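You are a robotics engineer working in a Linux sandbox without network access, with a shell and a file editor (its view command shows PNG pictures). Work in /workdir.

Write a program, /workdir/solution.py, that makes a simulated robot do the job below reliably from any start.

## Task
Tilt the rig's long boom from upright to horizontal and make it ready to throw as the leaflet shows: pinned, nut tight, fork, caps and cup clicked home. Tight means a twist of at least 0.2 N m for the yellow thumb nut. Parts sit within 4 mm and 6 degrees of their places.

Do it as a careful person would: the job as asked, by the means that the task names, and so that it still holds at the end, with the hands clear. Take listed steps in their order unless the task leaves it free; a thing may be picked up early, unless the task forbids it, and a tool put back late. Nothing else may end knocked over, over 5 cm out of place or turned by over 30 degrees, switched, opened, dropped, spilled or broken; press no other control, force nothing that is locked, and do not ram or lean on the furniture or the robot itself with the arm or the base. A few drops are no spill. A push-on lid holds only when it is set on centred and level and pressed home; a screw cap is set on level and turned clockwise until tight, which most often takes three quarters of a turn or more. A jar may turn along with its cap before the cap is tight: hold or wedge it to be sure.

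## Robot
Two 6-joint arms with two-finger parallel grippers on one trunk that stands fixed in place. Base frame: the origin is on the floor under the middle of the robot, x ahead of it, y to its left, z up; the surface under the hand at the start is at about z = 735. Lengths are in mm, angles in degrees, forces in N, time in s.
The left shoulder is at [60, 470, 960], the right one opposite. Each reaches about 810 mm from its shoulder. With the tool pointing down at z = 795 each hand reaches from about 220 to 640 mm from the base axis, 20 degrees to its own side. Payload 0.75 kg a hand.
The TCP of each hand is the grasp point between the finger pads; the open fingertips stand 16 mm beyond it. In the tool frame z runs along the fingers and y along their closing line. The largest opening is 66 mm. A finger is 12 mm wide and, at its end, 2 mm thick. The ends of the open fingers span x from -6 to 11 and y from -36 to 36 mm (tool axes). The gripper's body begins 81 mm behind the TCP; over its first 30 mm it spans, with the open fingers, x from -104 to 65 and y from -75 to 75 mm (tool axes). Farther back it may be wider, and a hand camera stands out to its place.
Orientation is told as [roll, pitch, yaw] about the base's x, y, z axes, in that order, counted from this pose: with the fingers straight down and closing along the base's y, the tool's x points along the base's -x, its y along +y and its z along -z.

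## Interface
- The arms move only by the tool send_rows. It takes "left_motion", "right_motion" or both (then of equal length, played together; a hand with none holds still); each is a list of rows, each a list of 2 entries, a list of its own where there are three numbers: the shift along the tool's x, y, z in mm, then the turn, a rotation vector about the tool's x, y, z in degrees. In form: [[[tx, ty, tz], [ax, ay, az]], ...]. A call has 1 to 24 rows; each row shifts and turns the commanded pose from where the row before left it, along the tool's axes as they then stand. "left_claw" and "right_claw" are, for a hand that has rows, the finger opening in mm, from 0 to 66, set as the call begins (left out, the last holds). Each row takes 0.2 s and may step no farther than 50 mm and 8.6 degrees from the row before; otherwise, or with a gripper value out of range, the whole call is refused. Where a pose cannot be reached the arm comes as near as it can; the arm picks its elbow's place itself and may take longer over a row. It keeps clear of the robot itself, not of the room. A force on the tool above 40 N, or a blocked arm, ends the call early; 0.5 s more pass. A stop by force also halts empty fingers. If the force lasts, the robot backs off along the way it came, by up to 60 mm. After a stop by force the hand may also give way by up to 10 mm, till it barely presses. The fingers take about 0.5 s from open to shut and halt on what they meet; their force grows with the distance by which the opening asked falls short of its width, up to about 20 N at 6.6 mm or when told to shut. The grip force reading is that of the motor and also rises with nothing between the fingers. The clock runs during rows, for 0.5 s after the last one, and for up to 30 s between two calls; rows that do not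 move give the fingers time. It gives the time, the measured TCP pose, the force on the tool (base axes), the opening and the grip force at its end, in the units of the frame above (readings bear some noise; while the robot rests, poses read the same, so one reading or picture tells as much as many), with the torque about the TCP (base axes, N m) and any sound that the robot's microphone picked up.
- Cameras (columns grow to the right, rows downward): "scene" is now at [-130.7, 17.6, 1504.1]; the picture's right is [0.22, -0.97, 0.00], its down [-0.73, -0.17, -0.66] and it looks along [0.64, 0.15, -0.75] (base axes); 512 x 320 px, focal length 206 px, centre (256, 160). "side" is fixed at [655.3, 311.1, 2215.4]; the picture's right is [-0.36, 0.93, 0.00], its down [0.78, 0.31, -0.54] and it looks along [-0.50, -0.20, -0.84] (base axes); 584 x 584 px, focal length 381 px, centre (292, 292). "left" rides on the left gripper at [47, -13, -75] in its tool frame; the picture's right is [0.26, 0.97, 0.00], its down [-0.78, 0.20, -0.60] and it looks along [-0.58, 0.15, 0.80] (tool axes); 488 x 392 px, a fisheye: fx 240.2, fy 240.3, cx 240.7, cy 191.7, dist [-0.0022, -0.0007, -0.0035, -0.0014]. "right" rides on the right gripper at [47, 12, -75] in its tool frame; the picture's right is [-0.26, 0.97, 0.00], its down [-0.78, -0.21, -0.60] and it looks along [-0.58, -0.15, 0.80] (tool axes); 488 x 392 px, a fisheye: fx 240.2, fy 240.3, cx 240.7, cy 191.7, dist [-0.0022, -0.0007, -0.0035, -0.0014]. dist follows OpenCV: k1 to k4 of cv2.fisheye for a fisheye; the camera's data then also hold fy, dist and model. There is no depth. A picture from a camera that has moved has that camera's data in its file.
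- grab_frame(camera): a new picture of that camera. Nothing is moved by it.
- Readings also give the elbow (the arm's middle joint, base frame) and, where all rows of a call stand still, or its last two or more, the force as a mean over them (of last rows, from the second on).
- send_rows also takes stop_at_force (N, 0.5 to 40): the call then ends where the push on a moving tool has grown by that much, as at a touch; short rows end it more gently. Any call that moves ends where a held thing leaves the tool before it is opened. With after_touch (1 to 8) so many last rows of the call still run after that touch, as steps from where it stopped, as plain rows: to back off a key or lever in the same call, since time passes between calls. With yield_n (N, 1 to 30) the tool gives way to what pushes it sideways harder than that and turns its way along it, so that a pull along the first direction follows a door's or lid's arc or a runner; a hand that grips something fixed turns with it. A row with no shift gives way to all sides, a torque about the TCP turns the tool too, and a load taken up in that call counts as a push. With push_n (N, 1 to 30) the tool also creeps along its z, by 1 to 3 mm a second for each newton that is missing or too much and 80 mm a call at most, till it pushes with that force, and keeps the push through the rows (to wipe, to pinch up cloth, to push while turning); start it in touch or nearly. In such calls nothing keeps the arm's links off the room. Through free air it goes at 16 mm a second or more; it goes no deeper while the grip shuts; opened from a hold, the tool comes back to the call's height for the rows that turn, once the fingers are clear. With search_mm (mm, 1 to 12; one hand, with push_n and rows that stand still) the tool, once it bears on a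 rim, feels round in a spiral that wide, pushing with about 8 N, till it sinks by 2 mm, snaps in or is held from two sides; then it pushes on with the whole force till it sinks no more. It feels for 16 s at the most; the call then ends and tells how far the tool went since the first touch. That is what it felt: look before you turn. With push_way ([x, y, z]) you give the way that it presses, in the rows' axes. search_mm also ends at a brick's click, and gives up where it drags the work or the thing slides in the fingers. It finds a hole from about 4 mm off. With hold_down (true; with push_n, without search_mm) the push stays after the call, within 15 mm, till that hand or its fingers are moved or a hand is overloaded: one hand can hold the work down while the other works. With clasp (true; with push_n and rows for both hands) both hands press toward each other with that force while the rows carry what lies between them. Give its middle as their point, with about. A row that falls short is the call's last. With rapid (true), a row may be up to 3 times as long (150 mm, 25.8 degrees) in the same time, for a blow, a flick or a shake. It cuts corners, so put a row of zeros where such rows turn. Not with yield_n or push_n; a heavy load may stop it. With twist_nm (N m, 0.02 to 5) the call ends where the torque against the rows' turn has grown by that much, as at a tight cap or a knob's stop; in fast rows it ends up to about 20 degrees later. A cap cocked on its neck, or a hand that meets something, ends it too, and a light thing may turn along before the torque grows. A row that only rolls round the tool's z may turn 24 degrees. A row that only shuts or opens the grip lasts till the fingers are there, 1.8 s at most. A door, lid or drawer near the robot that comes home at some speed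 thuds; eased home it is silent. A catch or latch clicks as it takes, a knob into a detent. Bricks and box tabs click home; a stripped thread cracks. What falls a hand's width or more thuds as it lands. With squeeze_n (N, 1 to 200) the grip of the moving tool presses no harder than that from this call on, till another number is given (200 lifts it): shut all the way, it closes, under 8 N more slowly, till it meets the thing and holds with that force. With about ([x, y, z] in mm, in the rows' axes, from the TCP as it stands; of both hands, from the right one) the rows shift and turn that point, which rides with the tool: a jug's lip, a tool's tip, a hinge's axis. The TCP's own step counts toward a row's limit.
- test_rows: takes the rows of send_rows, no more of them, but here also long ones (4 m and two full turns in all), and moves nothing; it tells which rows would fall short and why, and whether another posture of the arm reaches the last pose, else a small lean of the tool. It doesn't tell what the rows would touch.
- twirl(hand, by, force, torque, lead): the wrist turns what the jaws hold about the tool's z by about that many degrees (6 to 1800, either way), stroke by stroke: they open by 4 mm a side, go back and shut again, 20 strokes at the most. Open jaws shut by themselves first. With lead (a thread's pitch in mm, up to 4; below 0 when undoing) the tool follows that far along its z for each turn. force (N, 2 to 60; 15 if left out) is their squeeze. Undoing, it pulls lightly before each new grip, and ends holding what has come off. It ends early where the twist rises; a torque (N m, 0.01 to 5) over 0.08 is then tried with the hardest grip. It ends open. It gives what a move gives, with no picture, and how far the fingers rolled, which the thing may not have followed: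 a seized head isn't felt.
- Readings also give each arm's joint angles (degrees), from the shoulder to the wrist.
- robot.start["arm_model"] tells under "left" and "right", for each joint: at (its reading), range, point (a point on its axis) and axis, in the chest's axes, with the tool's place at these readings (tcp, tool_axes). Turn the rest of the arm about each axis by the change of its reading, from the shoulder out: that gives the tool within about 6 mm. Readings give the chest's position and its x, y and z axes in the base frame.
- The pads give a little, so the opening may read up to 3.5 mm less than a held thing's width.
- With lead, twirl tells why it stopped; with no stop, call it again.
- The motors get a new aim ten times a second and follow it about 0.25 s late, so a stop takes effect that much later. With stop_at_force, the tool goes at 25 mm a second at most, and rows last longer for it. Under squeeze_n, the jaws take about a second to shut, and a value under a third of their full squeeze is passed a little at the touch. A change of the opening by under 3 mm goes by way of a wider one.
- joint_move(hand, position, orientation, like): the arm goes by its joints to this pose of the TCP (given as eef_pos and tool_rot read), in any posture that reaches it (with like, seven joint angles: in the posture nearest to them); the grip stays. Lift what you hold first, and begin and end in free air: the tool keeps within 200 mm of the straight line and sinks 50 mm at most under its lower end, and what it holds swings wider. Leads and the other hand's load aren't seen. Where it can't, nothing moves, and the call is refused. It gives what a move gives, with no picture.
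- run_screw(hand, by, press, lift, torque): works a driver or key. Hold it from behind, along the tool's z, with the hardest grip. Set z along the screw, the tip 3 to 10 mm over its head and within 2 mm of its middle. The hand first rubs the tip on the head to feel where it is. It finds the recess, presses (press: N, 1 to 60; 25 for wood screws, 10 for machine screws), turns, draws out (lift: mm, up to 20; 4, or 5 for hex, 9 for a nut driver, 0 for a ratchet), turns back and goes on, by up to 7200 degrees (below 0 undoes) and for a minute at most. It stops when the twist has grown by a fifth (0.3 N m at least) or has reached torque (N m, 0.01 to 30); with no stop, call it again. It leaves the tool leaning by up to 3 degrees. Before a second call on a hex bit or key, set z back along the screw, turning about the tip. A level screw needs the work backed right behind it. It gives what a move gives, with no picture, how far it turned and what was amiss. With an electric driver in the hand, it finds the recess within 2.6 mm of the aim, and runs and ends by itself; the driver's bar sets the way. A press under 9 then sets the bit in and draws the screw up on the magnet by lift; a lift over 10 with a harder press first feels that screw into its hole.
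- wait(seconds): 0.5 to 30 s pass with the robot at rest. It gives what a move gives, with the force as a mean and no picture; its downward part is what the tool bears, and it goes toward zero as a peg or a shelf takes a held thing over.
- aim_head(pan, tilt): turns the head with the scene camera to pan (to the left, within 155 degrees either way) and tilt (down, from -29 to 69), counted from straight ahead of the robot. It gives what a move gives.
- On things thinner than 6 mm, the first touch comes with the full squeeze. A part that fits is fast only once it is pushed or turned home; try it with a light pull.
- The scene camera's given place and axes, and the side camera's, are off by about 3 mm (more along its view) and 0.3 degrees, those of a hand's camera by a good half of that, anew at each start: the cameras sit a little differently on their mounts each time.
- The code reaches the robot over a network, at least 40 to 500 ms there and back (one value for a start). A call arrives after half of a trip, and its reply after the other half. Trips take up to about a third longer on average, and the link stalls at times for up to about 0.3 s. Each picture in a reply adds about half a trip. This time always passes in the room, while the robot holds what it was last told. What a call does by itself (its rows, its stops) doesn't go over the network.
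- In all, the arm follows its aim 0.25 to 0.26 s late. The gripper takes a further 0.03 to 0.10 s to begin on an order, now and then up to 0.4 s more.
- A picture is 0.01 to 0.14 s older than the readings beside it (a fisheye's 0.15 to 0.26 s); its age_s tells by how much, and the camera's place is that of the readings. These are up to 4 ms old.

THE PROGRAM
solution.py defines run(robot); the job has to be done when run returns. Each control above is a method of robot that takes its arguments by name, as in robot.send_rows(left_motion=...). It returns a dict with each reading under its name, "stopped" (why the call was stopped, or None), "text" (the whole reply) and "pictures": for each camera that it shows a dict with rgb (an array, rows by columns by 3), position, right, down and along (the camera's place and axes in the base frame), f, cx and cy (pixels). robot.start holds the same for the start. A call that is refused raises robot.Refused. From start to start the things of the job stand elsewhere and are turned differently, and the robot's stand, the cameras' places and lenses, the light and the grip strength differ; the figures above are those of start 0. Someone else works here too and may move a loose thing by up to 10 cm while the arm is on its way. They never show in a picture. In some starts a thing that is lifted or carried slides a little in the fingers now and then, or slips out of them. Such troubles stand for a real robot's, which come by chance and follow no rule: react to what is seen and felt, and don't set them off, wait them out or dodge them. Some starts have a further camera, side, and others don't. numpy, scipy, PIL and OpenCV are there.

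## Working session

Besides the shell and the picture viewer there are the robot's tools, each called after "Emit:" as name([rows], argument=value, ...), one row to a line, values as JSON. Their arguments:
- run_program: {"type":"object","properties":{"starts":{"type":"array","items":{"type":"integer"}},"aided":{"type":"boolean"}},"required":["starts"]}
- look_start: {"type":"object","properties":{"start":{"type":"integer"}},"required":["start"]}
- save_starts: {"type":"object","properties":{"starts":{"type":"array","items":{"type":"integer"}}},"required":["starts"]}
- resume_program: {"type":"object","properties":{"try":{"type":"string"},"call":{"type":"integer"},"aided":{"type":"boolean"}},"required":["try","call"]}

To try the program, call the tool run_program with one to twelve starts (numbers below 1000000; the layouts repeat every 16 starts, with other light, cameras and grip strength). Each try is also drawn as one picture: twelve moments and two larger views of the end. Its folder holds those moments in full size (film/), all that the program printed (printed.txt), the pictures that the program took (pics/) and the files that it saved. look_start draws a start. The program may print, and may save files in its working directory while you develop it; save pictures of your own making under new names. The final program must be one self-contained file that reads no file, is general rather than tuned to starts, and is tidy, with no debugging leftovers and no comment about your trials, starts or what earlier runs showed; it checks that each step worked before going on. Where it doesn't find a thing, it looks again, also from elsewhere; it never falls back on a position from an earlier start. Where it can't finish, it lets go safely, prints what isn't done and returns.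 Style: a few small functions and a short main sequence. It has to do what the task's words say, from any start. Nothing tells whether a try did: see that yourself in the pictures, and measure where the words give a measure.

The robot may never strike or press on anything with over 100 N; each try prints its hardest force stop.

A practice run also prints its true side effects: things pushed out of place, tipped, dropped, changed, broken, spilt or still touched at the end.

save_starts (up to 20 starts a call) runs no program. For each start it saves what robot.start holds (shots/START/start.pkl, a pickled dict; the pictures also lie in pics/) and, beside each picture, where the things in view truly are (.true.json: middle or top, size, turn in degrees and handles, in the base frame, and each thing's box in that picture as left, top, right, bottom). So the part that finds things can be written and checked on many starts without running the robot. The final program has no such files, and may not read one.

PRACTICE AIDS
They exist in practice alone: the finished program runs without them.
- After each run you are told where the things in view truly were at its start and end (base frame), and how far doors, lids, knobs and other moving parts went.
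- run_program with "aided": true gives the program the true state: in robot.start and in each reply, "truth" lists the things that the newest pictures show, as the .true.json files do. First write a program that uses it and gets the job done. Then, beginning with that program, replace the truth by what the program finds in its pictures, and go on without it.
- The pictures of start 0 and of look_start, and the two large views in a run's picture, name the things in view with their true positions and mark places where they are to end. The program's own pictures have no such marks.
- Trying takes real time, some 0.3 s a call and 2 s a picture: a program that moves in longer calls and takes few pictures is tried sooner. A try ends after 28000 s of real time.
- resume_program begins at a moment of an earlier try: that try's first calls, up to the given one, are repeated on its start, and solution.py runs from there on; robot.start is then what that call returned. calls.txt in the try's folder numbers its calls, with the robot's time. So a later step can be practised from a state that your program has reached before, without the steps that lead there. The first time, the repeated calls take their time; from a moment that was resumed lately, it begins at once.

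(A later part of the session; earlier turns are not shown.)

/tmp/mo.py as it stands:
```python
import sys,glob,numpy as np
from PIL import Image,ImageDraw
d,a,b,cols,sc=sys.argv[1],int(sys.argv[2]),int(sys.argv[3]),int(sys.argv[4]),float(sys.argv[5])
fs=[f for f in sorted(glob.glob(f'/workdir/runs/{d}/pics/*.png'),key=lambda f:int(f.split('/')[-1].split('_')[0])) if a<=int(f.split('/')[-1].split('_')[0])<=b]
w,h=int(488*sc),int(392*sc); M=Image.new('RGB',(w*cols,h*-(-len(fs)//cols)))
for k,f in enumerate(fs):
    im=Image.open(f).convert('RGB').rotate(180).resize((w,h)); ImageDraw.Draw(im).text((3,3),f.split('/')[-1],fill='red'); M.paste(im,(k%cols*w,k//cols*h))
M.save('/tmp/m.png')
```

View /tmp/m.png

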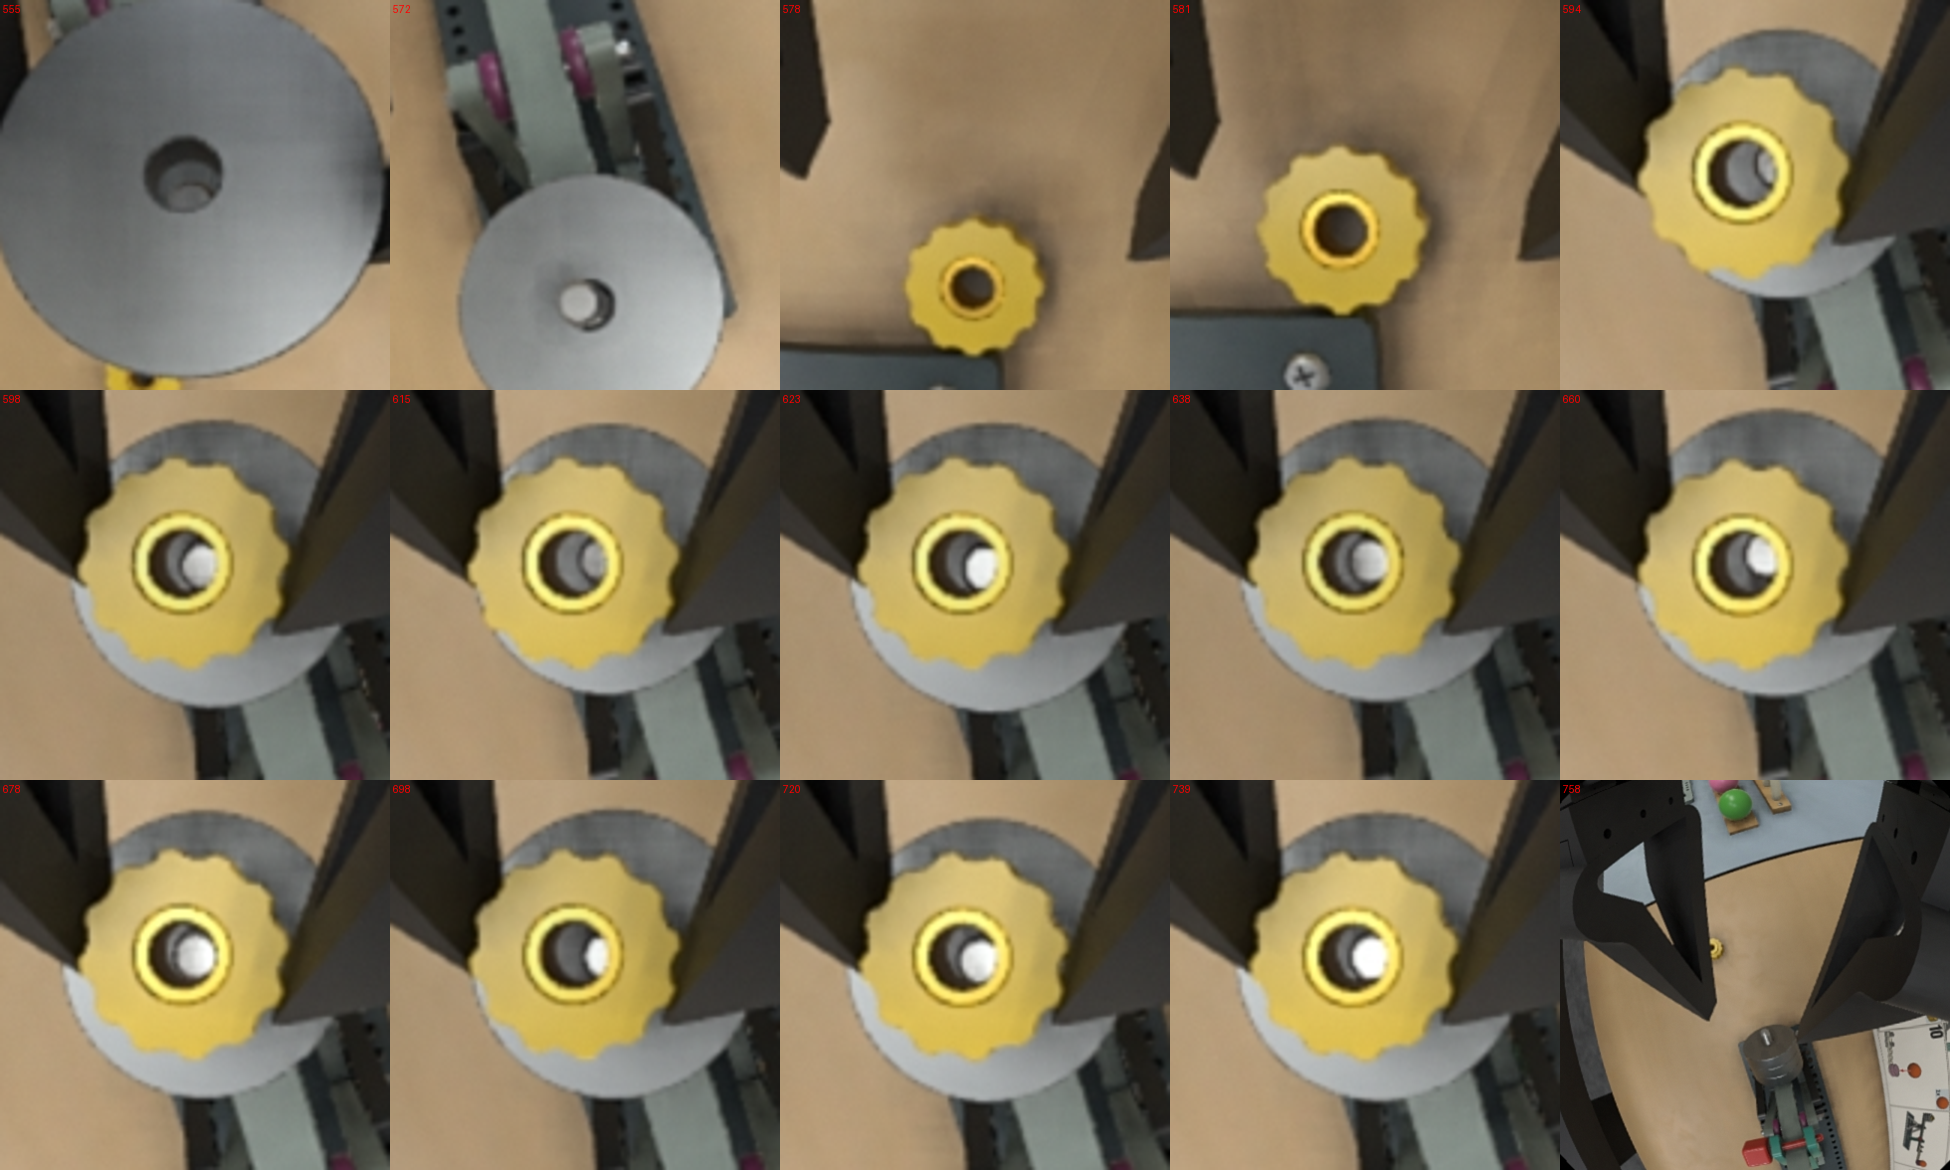

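```bash
cd /workdir/runs; for s in 47 68; do echo "== $s"; sed -n '/##### mount nut/,/##### tighten/p' 031_start$s/trace.txt | sed -n '/> line_up/,$p' | grep '^    n\|glide\|refit nut\|< lead' | sed 's/n \[[^]]*\]//g' | tr '\n' ' ' | tr -s ' ' | sed 's/< lead_in [A-Za-z]*/&\n/g'; echo; done; grep -h 'pop' */trace.txt | wc -l
```

```text
== 47
 glide 7.5 [ 0.1 -1.5 -12.2] rot [ 0. -0.3 0.1] [ 0.8 -1. -7.3] -0 [-0.2 -0.2 -6.8] 2 [-0.1 0.8 -5.8] 3 [ 0.1 0.8 -4.7] 4 [-0. 0.7 -4.5] 11 glide -> False < lead_in False
 12s glide 7.5 [ 0.9 -0.6 -12.9] rot [ 0.1 -0.4 -0.5] [ -0.1 -0. -10.5] 3 [ 0.1 -0. -9.1] 2 [-0.2 -0. -7.7] 4 [-0.1 0.1 -5.7] 3 [-0.3 -0.3 -4.6] 11 [-0.6 -0.3 -4.5] 13 glide -> False < lead_in False
 16s glide 7.5 [ 0.6 0.7 -15.8] rot [ 0.1 -0.6 -0.3] [ 0.3 0.7 -11.8] 2 [-0. -0.6 -9. ] 0 [-0.4 -0.6 -8.1] 0 [-0.3 -0.7 -6.6] -0 [-0.5 -0.5 -6.4] 1 [-0.7 0.3 -5.6] -1 [-0.9 0.5 -5.4] 2 [-0.6 0.5 -5.1] 1 [-0.2 0. -3.4] 3 [-0.3 -0.1 -1.1] 2 glide -> True glide 0.8 [ 0. -0. -1.1] rot [ 0.3 -1.1 -0.2] glide -> True < lead_in True
 20s refit nut [ 0.6 0.4 -1. 1.2 -0.9 -0. ] 0.92 1.00 20 
== 68
 glide 7.5 [ -0.7 -1.2 -16.5] rot [ 0.1 -0.1 -0. ] [ -0. -1.1 -12.5] 3 [-0.3 -1.2 -9.4] 2 [ 0.3 -0.2 -8.7] 1 [ 0.3 0.3 -6.3] 4 [ 0.5 0. -5.5] 2 [ 0.5 0.1 -4.6] 4 [ 0.4 0.1 -4.5] 4 [ 0.3 0.2 -4.5] 6 [-0.1 0.3 -4.5] 6 [-0.6 0.4 -4.3] 7 glide -> False < lead_in False
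 26s glide 7.5 [ -0.5 -1.8 -15.9] rot [0.2 0.2 0. ] [ -0.1 -1.1 -11.4] 1 [-0.1 -0.4 -8.6] 2 [-0.3 0.3 -7.5] 0 [-0.4 0.4 -7.5] -0 [-0.5 0.5 -7.6] -1 [-0.1 0.3 -8. ] -1 [ 0.5 0. -6.3] 3 [ 0.1 0.3 -5. ] 3 [-0.2 0.2 -4.6] 10 [-0.3 0.3 -4.5] 13 glide -> False < lead_in False
 17s glide 7.5 [ 0. -0.8 -13.4] rot [ 0.6 -0.4 0. ] [-0.2 -1.1 -9.6] 1 [ 0. -0.6 -7.8] 0 [-0.2 -0.2 -6.8] 1 [-0.8 1.1 -6.2] 4 [-0.1 0.5 -4.8] 5 [-0.2 0.5 -4.7] 8 glide -> False < lead_in False
 11s glide 7.5 [ 0.5 -0.9 -15.3] rot [ 0.2 -0. -0.2] [ -0. -0.4 -10.7] 4 [ 0.2 -0.4 -9. ] 3 [-0.1 -0.6 -8.4] 3 [ 0. -0.3 -6.4] 3 [-0.5 0.1 -4.8] 5 [-0.6 0.2 -4.6] 8 glide -> False < lead_in False
 11s glide 7.5 [ -2.7 -1.2 -15. ] rot [0.6 0.1 0. ] [ -0.5 -1.1 -12.8] 3 [ 0.3 0.2 -10.3] 3 [ 0.6 0.2 -8.1] 2 [ 0.2 0.4 -7.9] 3 [ 0.3 0.2 -7.6] 2 [ 0.4 0. -7.3] 2 [-0.4 -0.3 -6.5] 4 [-0.2 -0.3 -4.7] 6 [-0.3 -0.2 -4.5] 11 glide -> False < lead_in False
 14s glide 7.5 [ 0.6 -0.5 -15.6] rot [ 0.3 -0.4 0.1] [ 0.7 -0.4 -11.1] 1 [ 0.1 -0.2 -9.3] 2 [-0.1 -0.1 -7.7] 1 [-1.4 0.5 -7.6] 3 [-0. -0.2 -5. ] 2 [-0.2 -0.2 -3.9] 2 [-0.3 0.2 -2.6] 3 glide -> True glide 0.8 [ 0. -0. -2.6] rot [ 0.4 -0.6 0.1] [ 0.4 -0.1 -0.7] 3 glide -> True < lead_in True
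 14s refit nut [ 0.5 0. -0.7 0.3 -0.6 -0. ] 0.85 1.00 17 
54
```

```bash
cd /workdir/runs/032_start92; ls pics | grep png | tr '\n' ' ' | sed 's/.png//g; s/_left/l/g; s/_right/r/g'; python /tmp/mo.py 032_start92 395 560 6 0.66
```

```text
000l 000r 000_scene 000_side 007_scene 012l 017l 026r 031r 036r 041r 047r 051r 066r 079r 084r 089r 094r 099r 1003r 1016r 103r 117r 122r 157l 160l 179l 186r 189r 202r 207r 238r 245r 248r 260r 264r 268r 286r 292r 295r 308r 312r 330r 337l 340l 351l 365l 373r 376r 390r 395r 413r 419r 424r 427r 442l 445l 456r 460r 495r 500r 504r 508r 514r 518r 521r 533r 545r 550r 553r 570l 573l 586r 590r 626l 629l 640l 644l 668l 672l 675l 686l 691l 711l 715l 719l 722l 733l 737l 755l 759l 762l 774l 778l 790l 795l 817l 838l 857l 876l 897l 918l 940l 957l 984r 988r 999r 
```

View /tmp/m.png

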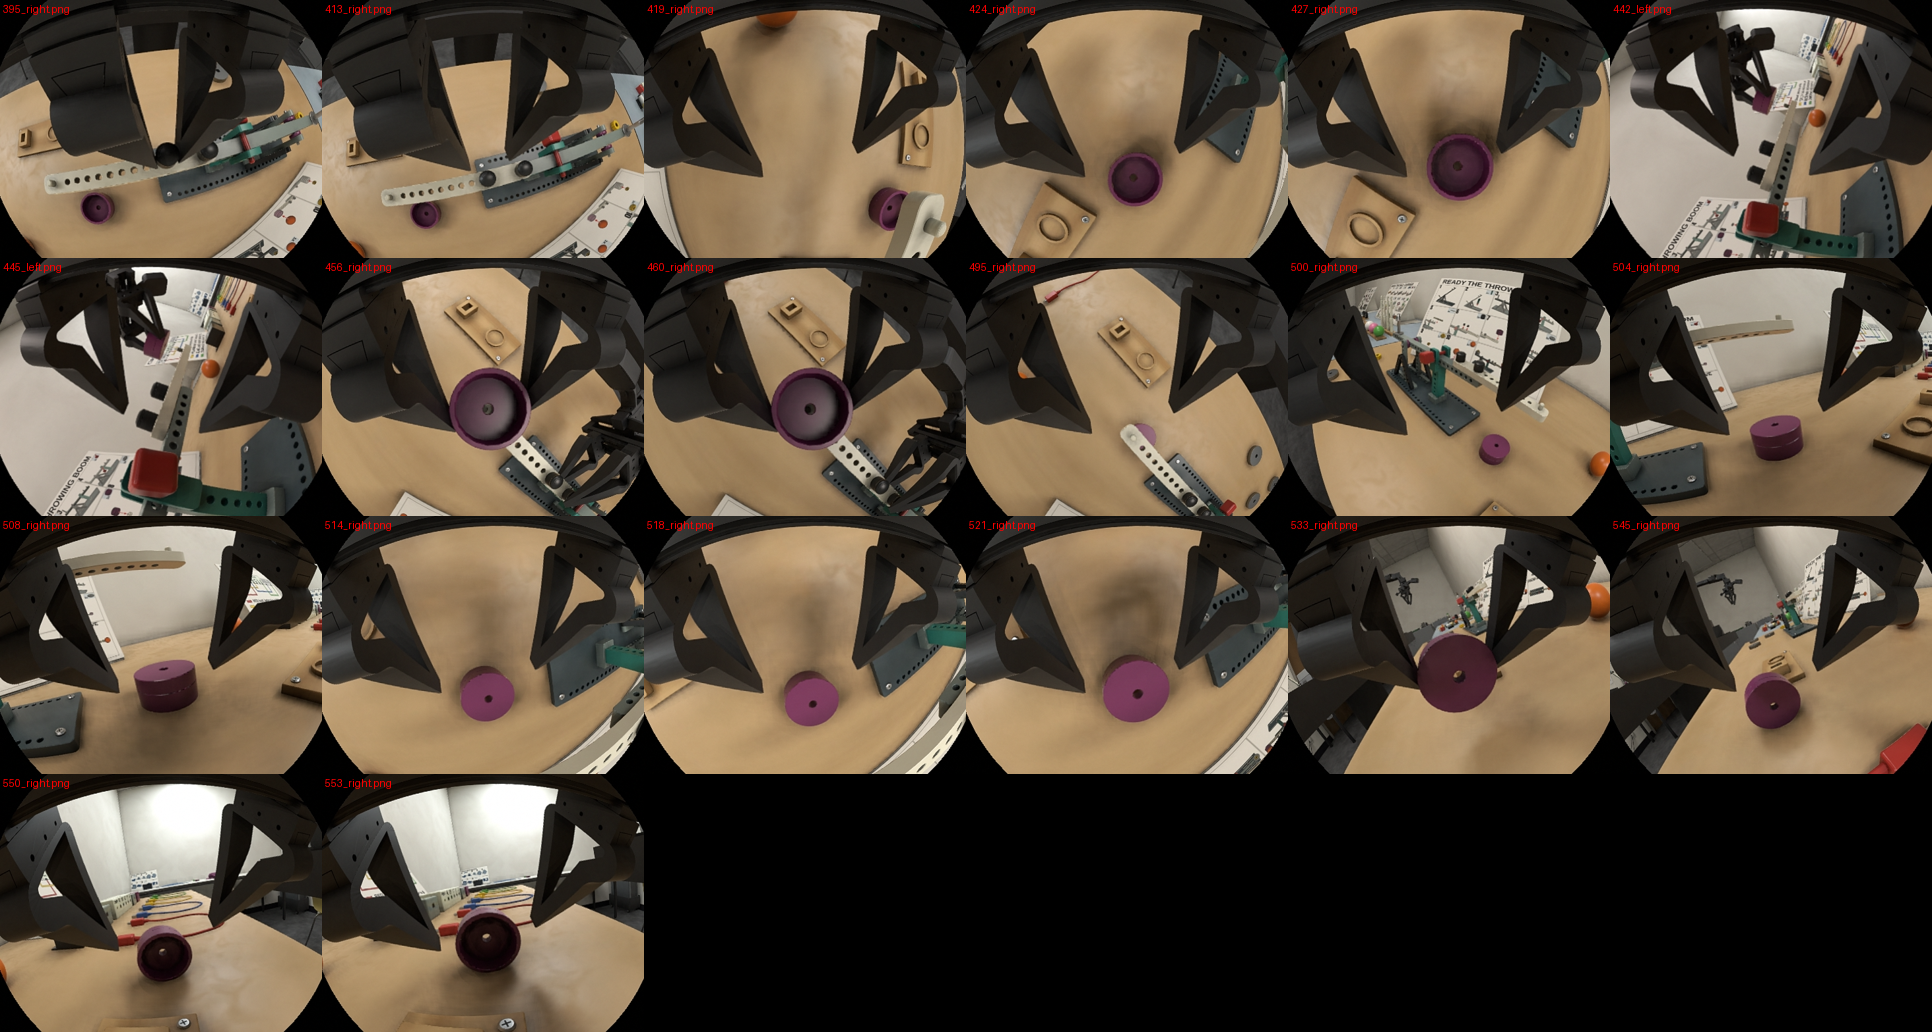

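```bash
cd /workdir; ls; ls w w/src; wc -l solution.py w/src/*.py; for f in w/src/*.py; do diff -q $f /tmp/src_032/$(basename $f); done; ls runs 2>/dev/null | tail
```

```text
pics
runs
shots
solution.py
start0
w
w:
P_rig.pkl
__pycache__
base0.py
bundle.py
cam0.py
dev.py
err.pkl
exp.py
fix.pkl
hook.py
jd.py
k1.py
kin0.py
lint.py
mod1.py
mod2.py
mont.py
ov.py
pack.py
src
sv.py
t.py
tr.sh
v.py
wrapper.py

w/src:
__pycache__
a_geom.py
b_models.py
c_vision.py
d_arm.py
e_world.py
f_see.py
g_plan.py
h_work.py
  2143 solution.py
   236 w/src/a_geom.py
   201 w/src/b_models.py
   280 w/src/c_vision.py
   331 w/src/d_arm.py
   148 w/src/e_world.py
   305 w/src/f_see.py
   117 w/src/g_plan.py
   533 w/src/h_work.py
  4294 total
032_start82
032_start83
032_start84
032_start85
032_start86
032_start87
032_start88
032_start92
032_start93
032_start94
```

```bash
cd /workdir; cat w/src/d_arm.py
```

```text
from c_vision import *


# ---------------------------------------------------------------- the arms

LOW, HIGH = np.array([-120, -100, 17, -166, 13, -166]), np.array([120, 67, 168, 166, 122, 166])
STIFFNESS = np.array([43, 265, 227, 10, 37, 10.4])
STICK = np.array([0.12, 1.1, 0.45, 0.15, 0.18, 0.15])  # how far a joint's command leads before it moves
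UPPER, CRANK, FORE, HAND = 300.0, 59.55, 300.0, 199.7
DOWN = np.diag([-1.0, 1.0, -1.0])
# The spread of an arm's errors: joint offsets, its base, the camera's mount, and what is left at one posture.
ERRORS = np.array([0.5, 0.5, 0.5, 2.4, 2, 2.6, 7, 7, 4, 0.35, 0.35, 1, 1.5, 1.5, 2.5, 0.18, 0.18, 0.18, 0.5, 0.5, 0.5, 0.15, 0.15, 0.15])


def spin(k, angles):
    """Turns about axis k, one for each angle."""
    c, s = np.cos(np.asarray(angles) * RAD), np.sin(np.asarray(angles) * RAD)
    R, i, j = np.zeros(c.shape + (3, 3)), (k + 1) % 3, (k + 2) % 3
    R[..., k, k], R[..., i, i], R[..., j, j], R[..., j, i], R[..., i, j] = 1, c, c, s, -s
    return R


def chain(shoulder, a):
    """The tool's pose at these joint angles, and a point on each joint's axis with its direction."""
    about_z, about_y = spin(2, a), spin(1, a)
    upper = about_z[0] @ about_y[1]
    fore = upper @ about_y[2] @ about_z[3]
    R = fore @ about_y[4] @ about_z[5]
    elbow = shoulder + upper @ (CRANK, 0, UPPER)
    wrist = elbow + fore[:, 2] * FORE
    return (pose(wrist + R[:, 2] * HAND, R), np.array([shoulder, shoulder, elbow, wrist, wrist, wrist]),
            np.array([Z, upper[:, 1], upper[:, 1], fore[:, 2], fore[:, 1], R[:, 2]]))


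def solve(shoulder, T):
    """The joint angles for one tool pose or many, elbow up and wrist unflipped; nan beyond the reach."""
    w = T[..., :3, 3] - T[..., :3, 2] * HAND - shoulder
    out, upper, crank = np.hypot(w[..., 0], w[..., 1]), np.hypot(UPPER, CRANK), np.arctan2(CRANK, UPPER)
    cosine = (out ** 2 + w[..., 2] ** 2 - upper ** 2 - FORE ** 2) / (2 * upper * FORE)
    bend = np.arccos(np.where(np.abs(cosine) < 1, cosine, np.nan))
    lift = np.arctan2(out, w[..., 2]) - np.arctan2(FORE * np.sin(bend), upper + FORE * np.cos(bend))
    waist = np.arctan2(w[..., 1], w[..., 0])
    M = np.swapaxes(spin(2, waist / RAD) @ spin(1, (lift + bend) / RAD), -1, -2) @ T[..., :3, :3]
    return np.stack([waist, lift - crank, bend + crank, np.arctan2(M[..., 1, 2], M[..., 0, 2]),
                     np.arccos(np.clip(M[..., 2, 2], -1, 1)), np.arctan2(M[..., 2, 1], -M[..., 2, 0])], axis=-1) / RAD


def strain(a):
    """How awkward postures are; infinite outside the joints' ranges."""
    over = np.maximum([0, 0, 56, 0, 35, 0] - a, 0) * [0, 0, 1 / 16, 0, 1 / 14, 0]
    over += np.maximum(np.abs(a) - [80, 60, 150, 70, 110, 130], 0) / [30, 30, 20, 80, 20, 40]
    return np.where(np.all((a > LOW) & (a < HIGH), axis=-1), np.sum(over ** 2, axis=-1), np.inf)


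class Trouble(Exception):
    """A step did not go as it should."""


class Arm:
    """An arm with its camera. It learns how its readings differ from the truth, and makes up for its joints' friction."""

    def __init__(self, robot, side):
        self.robot, self.side, self.sign = robot, side, -1 if side == "left" else 1
        self.shoulder = np.array([60, -470.0 * self.sign, 960])
        self.error, self.doubt = np.zeros(24), np.diag(ERRORS ** 2)
        self.way, self.trim, self.load = np.zeros(6), np.zeros((2, 6)), 0.0
        self.a = self.command = solve(self.shoulder, self.reported(robot.start))
        self.held, self.hold, self.in_hand, self.gripped = None, None, None, None
        self.sightings, self.snaps, self.pops, self.stops, self.adrift = 0, 0, 0, 0, True
        self.body = Thing("hand", hand_shape(self.sign, 0))
        self.read(robot.start)
        self.view = View(robot.start["pictures"][side])
        self.mount = inv(self.reported(robot.start)) @ self.view.pose
        self.home = solve(self.shoulder, pose((270, -500 * self.sign, 1010), DOWN))

    def reported(self, reply):
        turned = Rotation.from_euler("xyz", reply[self.side + "_tool_rot"], degrees=True)
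        return pose(reply[self.side + "_eef_pos"], turned.as_matrix() @ DOWN)

    def read(self, reply):
        self.reply, self.opening = reply, reply[self.side + "_opening"]
        heard = " ".join(line for line in reply["text"].splitlines() if line.startswith("heard"))
        self.snaps, self.pops = self.snaps + heard.count("snap"), self.pops + heard.count("pop")
        a, kept = solve(self.shoulder, self.reported(reply)), np.ones(24)
        kept[18:] = np.exp(-np.linalg.norm(a - self.a) / 40)
        self.a, self.error = a, self.error * kept
        self.doubt = self.doubt * np.outer(kept, kept) + np.diag((1 - kept ** 2) * ERRORS ** 2)

    def call(self, control, **options):
        try:
            self.read(getattr(self.robot, control)(**options))
        except self.robot.Refused as refusal:
            raise Trouble(f"the {self.side} arm refused: {refusal}") from refusal

    def base(self, error):
        return shift(450, 0, TABLE) @ twist(error[6:12]) @ shift(-450, 0, -TABLE)

    def tool(self, a=None, error=None):
        """Where the tool truly is at these readings."""
        a, error = self.a if a is None else a, self.error if error is None else error
        return self.base(error) @ chain(self.shoulder, a + error[:6])[0] @ twist(error[18:])

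    def lens(self, error=None):
        """The camera's pose in the tool's frame."""
        return self.mount @ twist((self.error if error is None else error)[12:18])

    def angles(self, T):
        """The readings at which the tool truly has this pose, or these poses."""
        return solve(self.shoulder, inv(self.base(self.error)) @ T @ inv(twist(self.error[18:]))) - self.error[:6]

    def learn(self, camera, terms, search, extra=()):
        """Fit the pose camera(error), and further unknowns with these spreads, to a picture; take the result into the errors.

        terms(pose) gives the fit's terms and search(spread) its starts. Returns the amount of edges found and the further unknowns.
        """
        guess = camera(self.error)
        H = slope(lambda error: small_twist(inv(guess) @ camera(error)), self.error)
        spread = H @ self.doubt @ H.T
        weight = np.linalg.inv(block_diag(spread, *np.square(extra)))
        fits = [fit(terms(lambda x: guess @ twist(x)), weight, start, reaches) for start, reaches in search(spread)]
        x, told, share, amount = max(fits, key=lambda f: f[2] * f[3] - 0.5 * f[0] @ weight @ f[0], default=(0, 0, 0, 0))
        if share < 0.5 or amount < 40 or x @ weight @ x > 60:
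            return 0.0, np.zeros(len(extra))
        gain = self.doubt @ H.T @ weight[:6, :6]
        self.error = self.error + gain @ x[:6]
        self.doubt = self.doubt - gain @ (spread - np.linalg.inv(told + weight)[:6, :6]) @ gain.T
        for _ in range(2):
            self.error = self.error + np.diag(ERRORS ** 2) @ H.T @ np.linalg.solve(
                H @ np.diag(ERRORS ** 2) @ H.T, small_twist(inv(camera(self.error)) @ guess @ twist(x)))
        return share * amount, x[6:]

    def learn_mount(self):
        """Find by the fingers' edges how the camera sits on the hand."""
        edges = finger_edges(self.opening)
        self.learn(self.lens, lambda lens: [(self.view, edges, lambda x: inv(lens(x)), lambda x: [])],
                   lambda spread: [(np.zeros(6), (14, 8, 5, 3, 2))])
        self.aimed()

    def photo(self):
        """A picture taken at rest."""
        for _ in range(5):
            before = self.a
            self.call("wait", seconds=0.5)
            if np.abs(self.a - before).max() < 0.15:
                break
        self.view = View(self.robot.grab_frame(camera=self.side)["pictures"][self.side])
        return self.aimed()

    def aimed(self):
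        """The last picture, with the camera's pose and the hand's parts as they are now believed."""
        self.view.pose, back = self.tool() @ self.lens(), inv(self.lens())
        self.view.fingers = [(finger_shape(round(self.opening)), back, 1.0)]
        if self.held:
            self.view.fingers.append((self.held.shape, back @ self.in_hand, 1.0))
        return self.view

    def bend(self, a, force):
        """How far the joints give under a force at the fingertips."""
        T, points, axes = chain(self.shoulder, a)
        return np.cross(axes, carry(T, (PAD, 0, 12)) - points) @ force / 1000 / STIFFNESS / RAD

    def lead(self, a, force=(0, 0, 0)):
        """How far the command must lie ahead of the joints to carry the arm, overcome friction and push with this force."""
        T, points, axes = chain(self.shoulder, a)
        elbow, wrist, tip = (np.vstack([points[2:4], T[:3, 3]]) - self.shoulder) @ np.cross(axes[1], Z) / 1000
        sag = self.bend(a, np.add(force, Z * 9.81 * self.load)) + [0, -2.05 * (0.89 * elbow + 0.75 * wrist + 0.35 * tip), -0.35, 0, 0, 0]
        friction = np.array([0.15, 0.36 + 0.5 * abs(sag[1]), 0.42, 0.12, 0.18, 0.15])
        return sag + self.way * friction + self.trim[0] * (1 - self.way) / 2 + self.trim[1] * (1 + self.way) / 2

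    def rows(self, commands):
        """Rows that lead through these commands, and the command after each row."""
        rows, reached, last = [], [], self.command
        for command in commands:
            step = untwist(inv(chain(self.shoulder, last)[0]) @ chain(self.shoulder, command)[0])
            parts = int(max(np.linalg.norm(step[:3]) / 46, np.linalg.norm(step[3:]) / 8.2)) + 1
            for a in np.linspace(last, command, parts + 1)[1:]:
                step = untwist(inv(chain(self.shoulder, last)[0]) @ chain(self.shoulder, a)[0]).round(4)
                rows.append([step[:3].tolist(), step[3:].tolist()])
                reached.append(last := a)
        return rows, reached

    def send(self, commands, claw=None, **options):
        rows, reached = self.rows(commands)
        if claw is not None:
            options[self.side + "_claw"] = float(claw)
        for first in range(0, len(rows), 24):
            self.call("send_rows", **{self.side + "_motion": rows[first:first + 24]}, **options)
            self.command = reached[first:first + 24][-1]
            if self.reply["stopped"] or "out of reach" in self.reply["text"]:
                self.stops += 1
                self.halted()
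                raise Trouble(f"the {self.side} arm stopped: {self.reply['stopped'] or 'out of reach'}")

    def halted(self):
        """The arm now holds itself where it is, by a command that is only roughly known."""
        self.way, self.adrift = np.zeros(6), True
        self.command = self.a + self.lead(self.a)

    def follow(self, path, step=40.0, rest=0, **options):
        """Move through these postures, by at most step a row."""
        stations, ways, path = [], [], [self.a] + list(path)
        if np.isnan(path).any():
            raise Trouble(f"the {self.side} arm does not reach")
        for a, b in zip(path, path[1:]):
            self.way = np.where(np.abs(b - a) > 0.025, np.sign(b - a), self.way)
            move = untwist(inv(self.tool(a)) @ self.tool(b))
            parts = int(max(np.linalg.norm(move[:3]), 5.2 * np.linalg.norm(move[3:]), 4 * np.abs(b - a).max()) / step) + 1
            stations += list(np.linspace(a, b, parts + 1)[1 if stations else 0:])
            ways += [self.way] * (len(stations) - len(ways))
        commands = []
        for a, self.way in zip(stations, ways):
            commands.append(a + self.lead(a))
        self.send(commands + commands[-1:] * rest, **options)

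    def line(self, T, spacing=12.0):
        """Postures along the straight line to this pose."""
        now = self.tool()
        move = untwist(inv(now) @ T)
        shares = np.linspace(0, 1, int(np.linalg.norm(move[:3]) / spacing) + 2)[1:]
        path = self.angles(np.array([now @ twist(move * share) for share in shares]))
        if not np.all((path > LOW - 5) & (path < HIGH + 5)):
            raise Trouble(f"the {self.side} arm does not reach")
        return path

    def miss(self, T, point):
        """By how much a point of the tool has still to move for the tool to have this pose."""
        return carry(T, point) - carry(self.tool(), point)

    def anchor(self):
        """In free air, give the arm its command outright, since a sum of rows drifts."""
        T = chain(self.shoulder, self.command)[0]
        turned = Rotation.from_matrix(T[:3, :3] @ DOWN).as_euler("xyz", degrees=True)
        with contextlib.suppress(Trouble):
            self.call("joint_move", hand=self.side, position=T[:3, 3].tolist(), orientation=turned.tolist(),
                      like=self.reply[self.side + "_joint angles"])
            self.adrift = False

    def move(self, path, step=10.0, **options):
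        """Follow a path in free air, and learn from where the joints come to rest."""
        start = self.a
        self.follow(path, step, rest=2, **options)
        slot, driven = ((self.way > 0).astype(int), range(6)), (path[-1] - start) * self.way > 0.3
        self.trim[slot] = np.clip(self.trim[slot] + 0.6 * driven * (path[-1] - self.a) * (not self.adrift), -1.5, 1.5)

    def nudge(self, point, d, way, wound):
        """Shift the command, without turning it, so that a point of the tool moves by d, above all across the way.

        wound tells how much of its lead each joint has taken up, from -1 to 1; its new value is returned.
        """
        (T, points, axes), aim, before = chain(self.shoulder, self.a), chain(self.shoulder, self.command)[0], self.a
        lever, rate = np.cross(axes, carry(T, point) - points) * RAD, slope(lambda t: solve(self.shoulder, moved(aim, t)), np.zeros(3))
        best, rng = d, np.random.default_rng(0)
        for spread in (3, 1, 0.3):
            tried = np.vstack([best, best + rng.normal(size=(400, 3)) * spread])
            lead = wound * STICK + tried @ rate.T
            off = (lead - np.clip(lead, -STICK, STICK)) @ lever - d
            off -= 0.6 * np.outer(off @ way, way)
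            best = tried[(np.sum(off ** 2, 1) + 0.01 * np.sum((tried - d) ** 2, 1)).argmin()]
        self.send([solve(self.shoulder, moved(aim, best))] * 2)
        went = self.a - before
        return np.where(np.abs(went) > 0.2, np.sign(went), np.clip(wound + (rate @ best - went) / STICK, -1, 1))

    def borne(self):
        """How hard the tool is pushed upward, friction in the joints included."""
        return self.reply[self.side + "_wrist_force"][2] + 9.81 * self.load

    def glide(self, T, point, way, stages, most=7.0):
        """Slide a point of the tool along its line to pose T, or till something clicks. Returns False if it is held back with the most force allowed.

        A stage tells how far short of T it ends, how near the line the point must be by then, and the longest step.
        """
        slack, waits, wound, snaps = 0.0, 0, 0.9 * self.way, self.snaps
        for short, within, pace in stages:
            while self.snaps == snaps:
                miss = self.miss(T, point)
                ahead, aside = miss @ way - short, miss - way * (miss @ way)
                off, free = np.linalg.norm(aside), slack < max(most - 1, 6) and self.borne() < max(most - 2.5, 4.5)
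                waiting = off > within + 0.3 * max(ahead, 0) and ahead > -1.5 and free and waits < 8
                if ahead < 0.5 and not waiting:
                    break
                if slack > (1.2 if self.borne() > most else 2 * most):
                    return False
                waits += waiting
                step = 0.3 if waiting else np.clip(0.6 * ahead, 1.5, pace)
                wound = self.nudge(point, way * step + aside * 0.8 * free * min(1, 3 / max(off, 0.1)), way, wound)
                gained = (miss - self.miss(T, point)) @ way
                slack = 0.0 if gained > max(0.6 * step, 0.3) else max(slack + step - max(gained, 0), 0)
        return True

    def press(self, way):
        """Push straight along this way, harder and harder, till something clicks. Returns whether it did.

        The shoulder and the elbow stick most, so they are urged on by as much as they fall behind the line.
        """
        start, snaps, urge = self.tool(), self.snaps, np.zeros(6)
        onward = self.angles(moved(start, way)) - self.a
        self.way = np.where(np.abs(onward) > 0.015, np.sign(onward), self.way)
        for force in np.r_[2.5:13:1.3, 13, 13]:
            a = self.angles(moved(start, way * (0.3 - self.miss(start, PADS[:3, 3]) @ way)))
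            urge = np.clip(urge + (a - self.a) * self.way * [0, 0.9, 0.5, 0, 0, 0], 0, 1.5)
            self.send([a + self.lead(a, force * way) + urge * self.way] * 2)
            if self.snaps > snaps:
                return True
        return False

    def relax(self, force=(0, 0, 0)):
        """Stop pushing on what the tool touches, or push with only this force."""
        self.way = np.zeros(6)
        aim = self.a + self.lead(self.a, force)
        self.send([(self.command + aim) / 2, aim, aim])

    def seek(self, way):
        """Feel round on a rim for the hole in it. Returns whether the held thing sank into that."""
        along = way @ chain(self.shoulder, self.command)[0][:3, :3]
        self.call("send_rows", **{self.side + "_motion": [[[0, 0, 0], [0, 0, 0]]] * 2}, push_n=3, push_way=along.tolist(), search_mm=4)
        self.halted()
        return self.reply["stopped"] is not None

    def withdraw(self, d):
        self.follow(self.line(moved(self.tool(), d)), 8, rest=2)

    def wring(self):
        """Wind the wrist on in small steps for as long as the held thing resists. Returns the greatest twist, in N m."""
        twists = []
        while len(twists) < 2 or (max(twists) > 0.12 and len(twists) < 9):
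            self.send([self.command + [0, 0, 0, 0, 0, 3]] * 2)
            twists.append(-np.dot(self.reply[self.side + "_wrist_torque"], self.tool()[:3, 2]))
        return max(twists)

    def lost_hold(self):
        return self.opening < self.held.holds[1][self.hold] - 5
```

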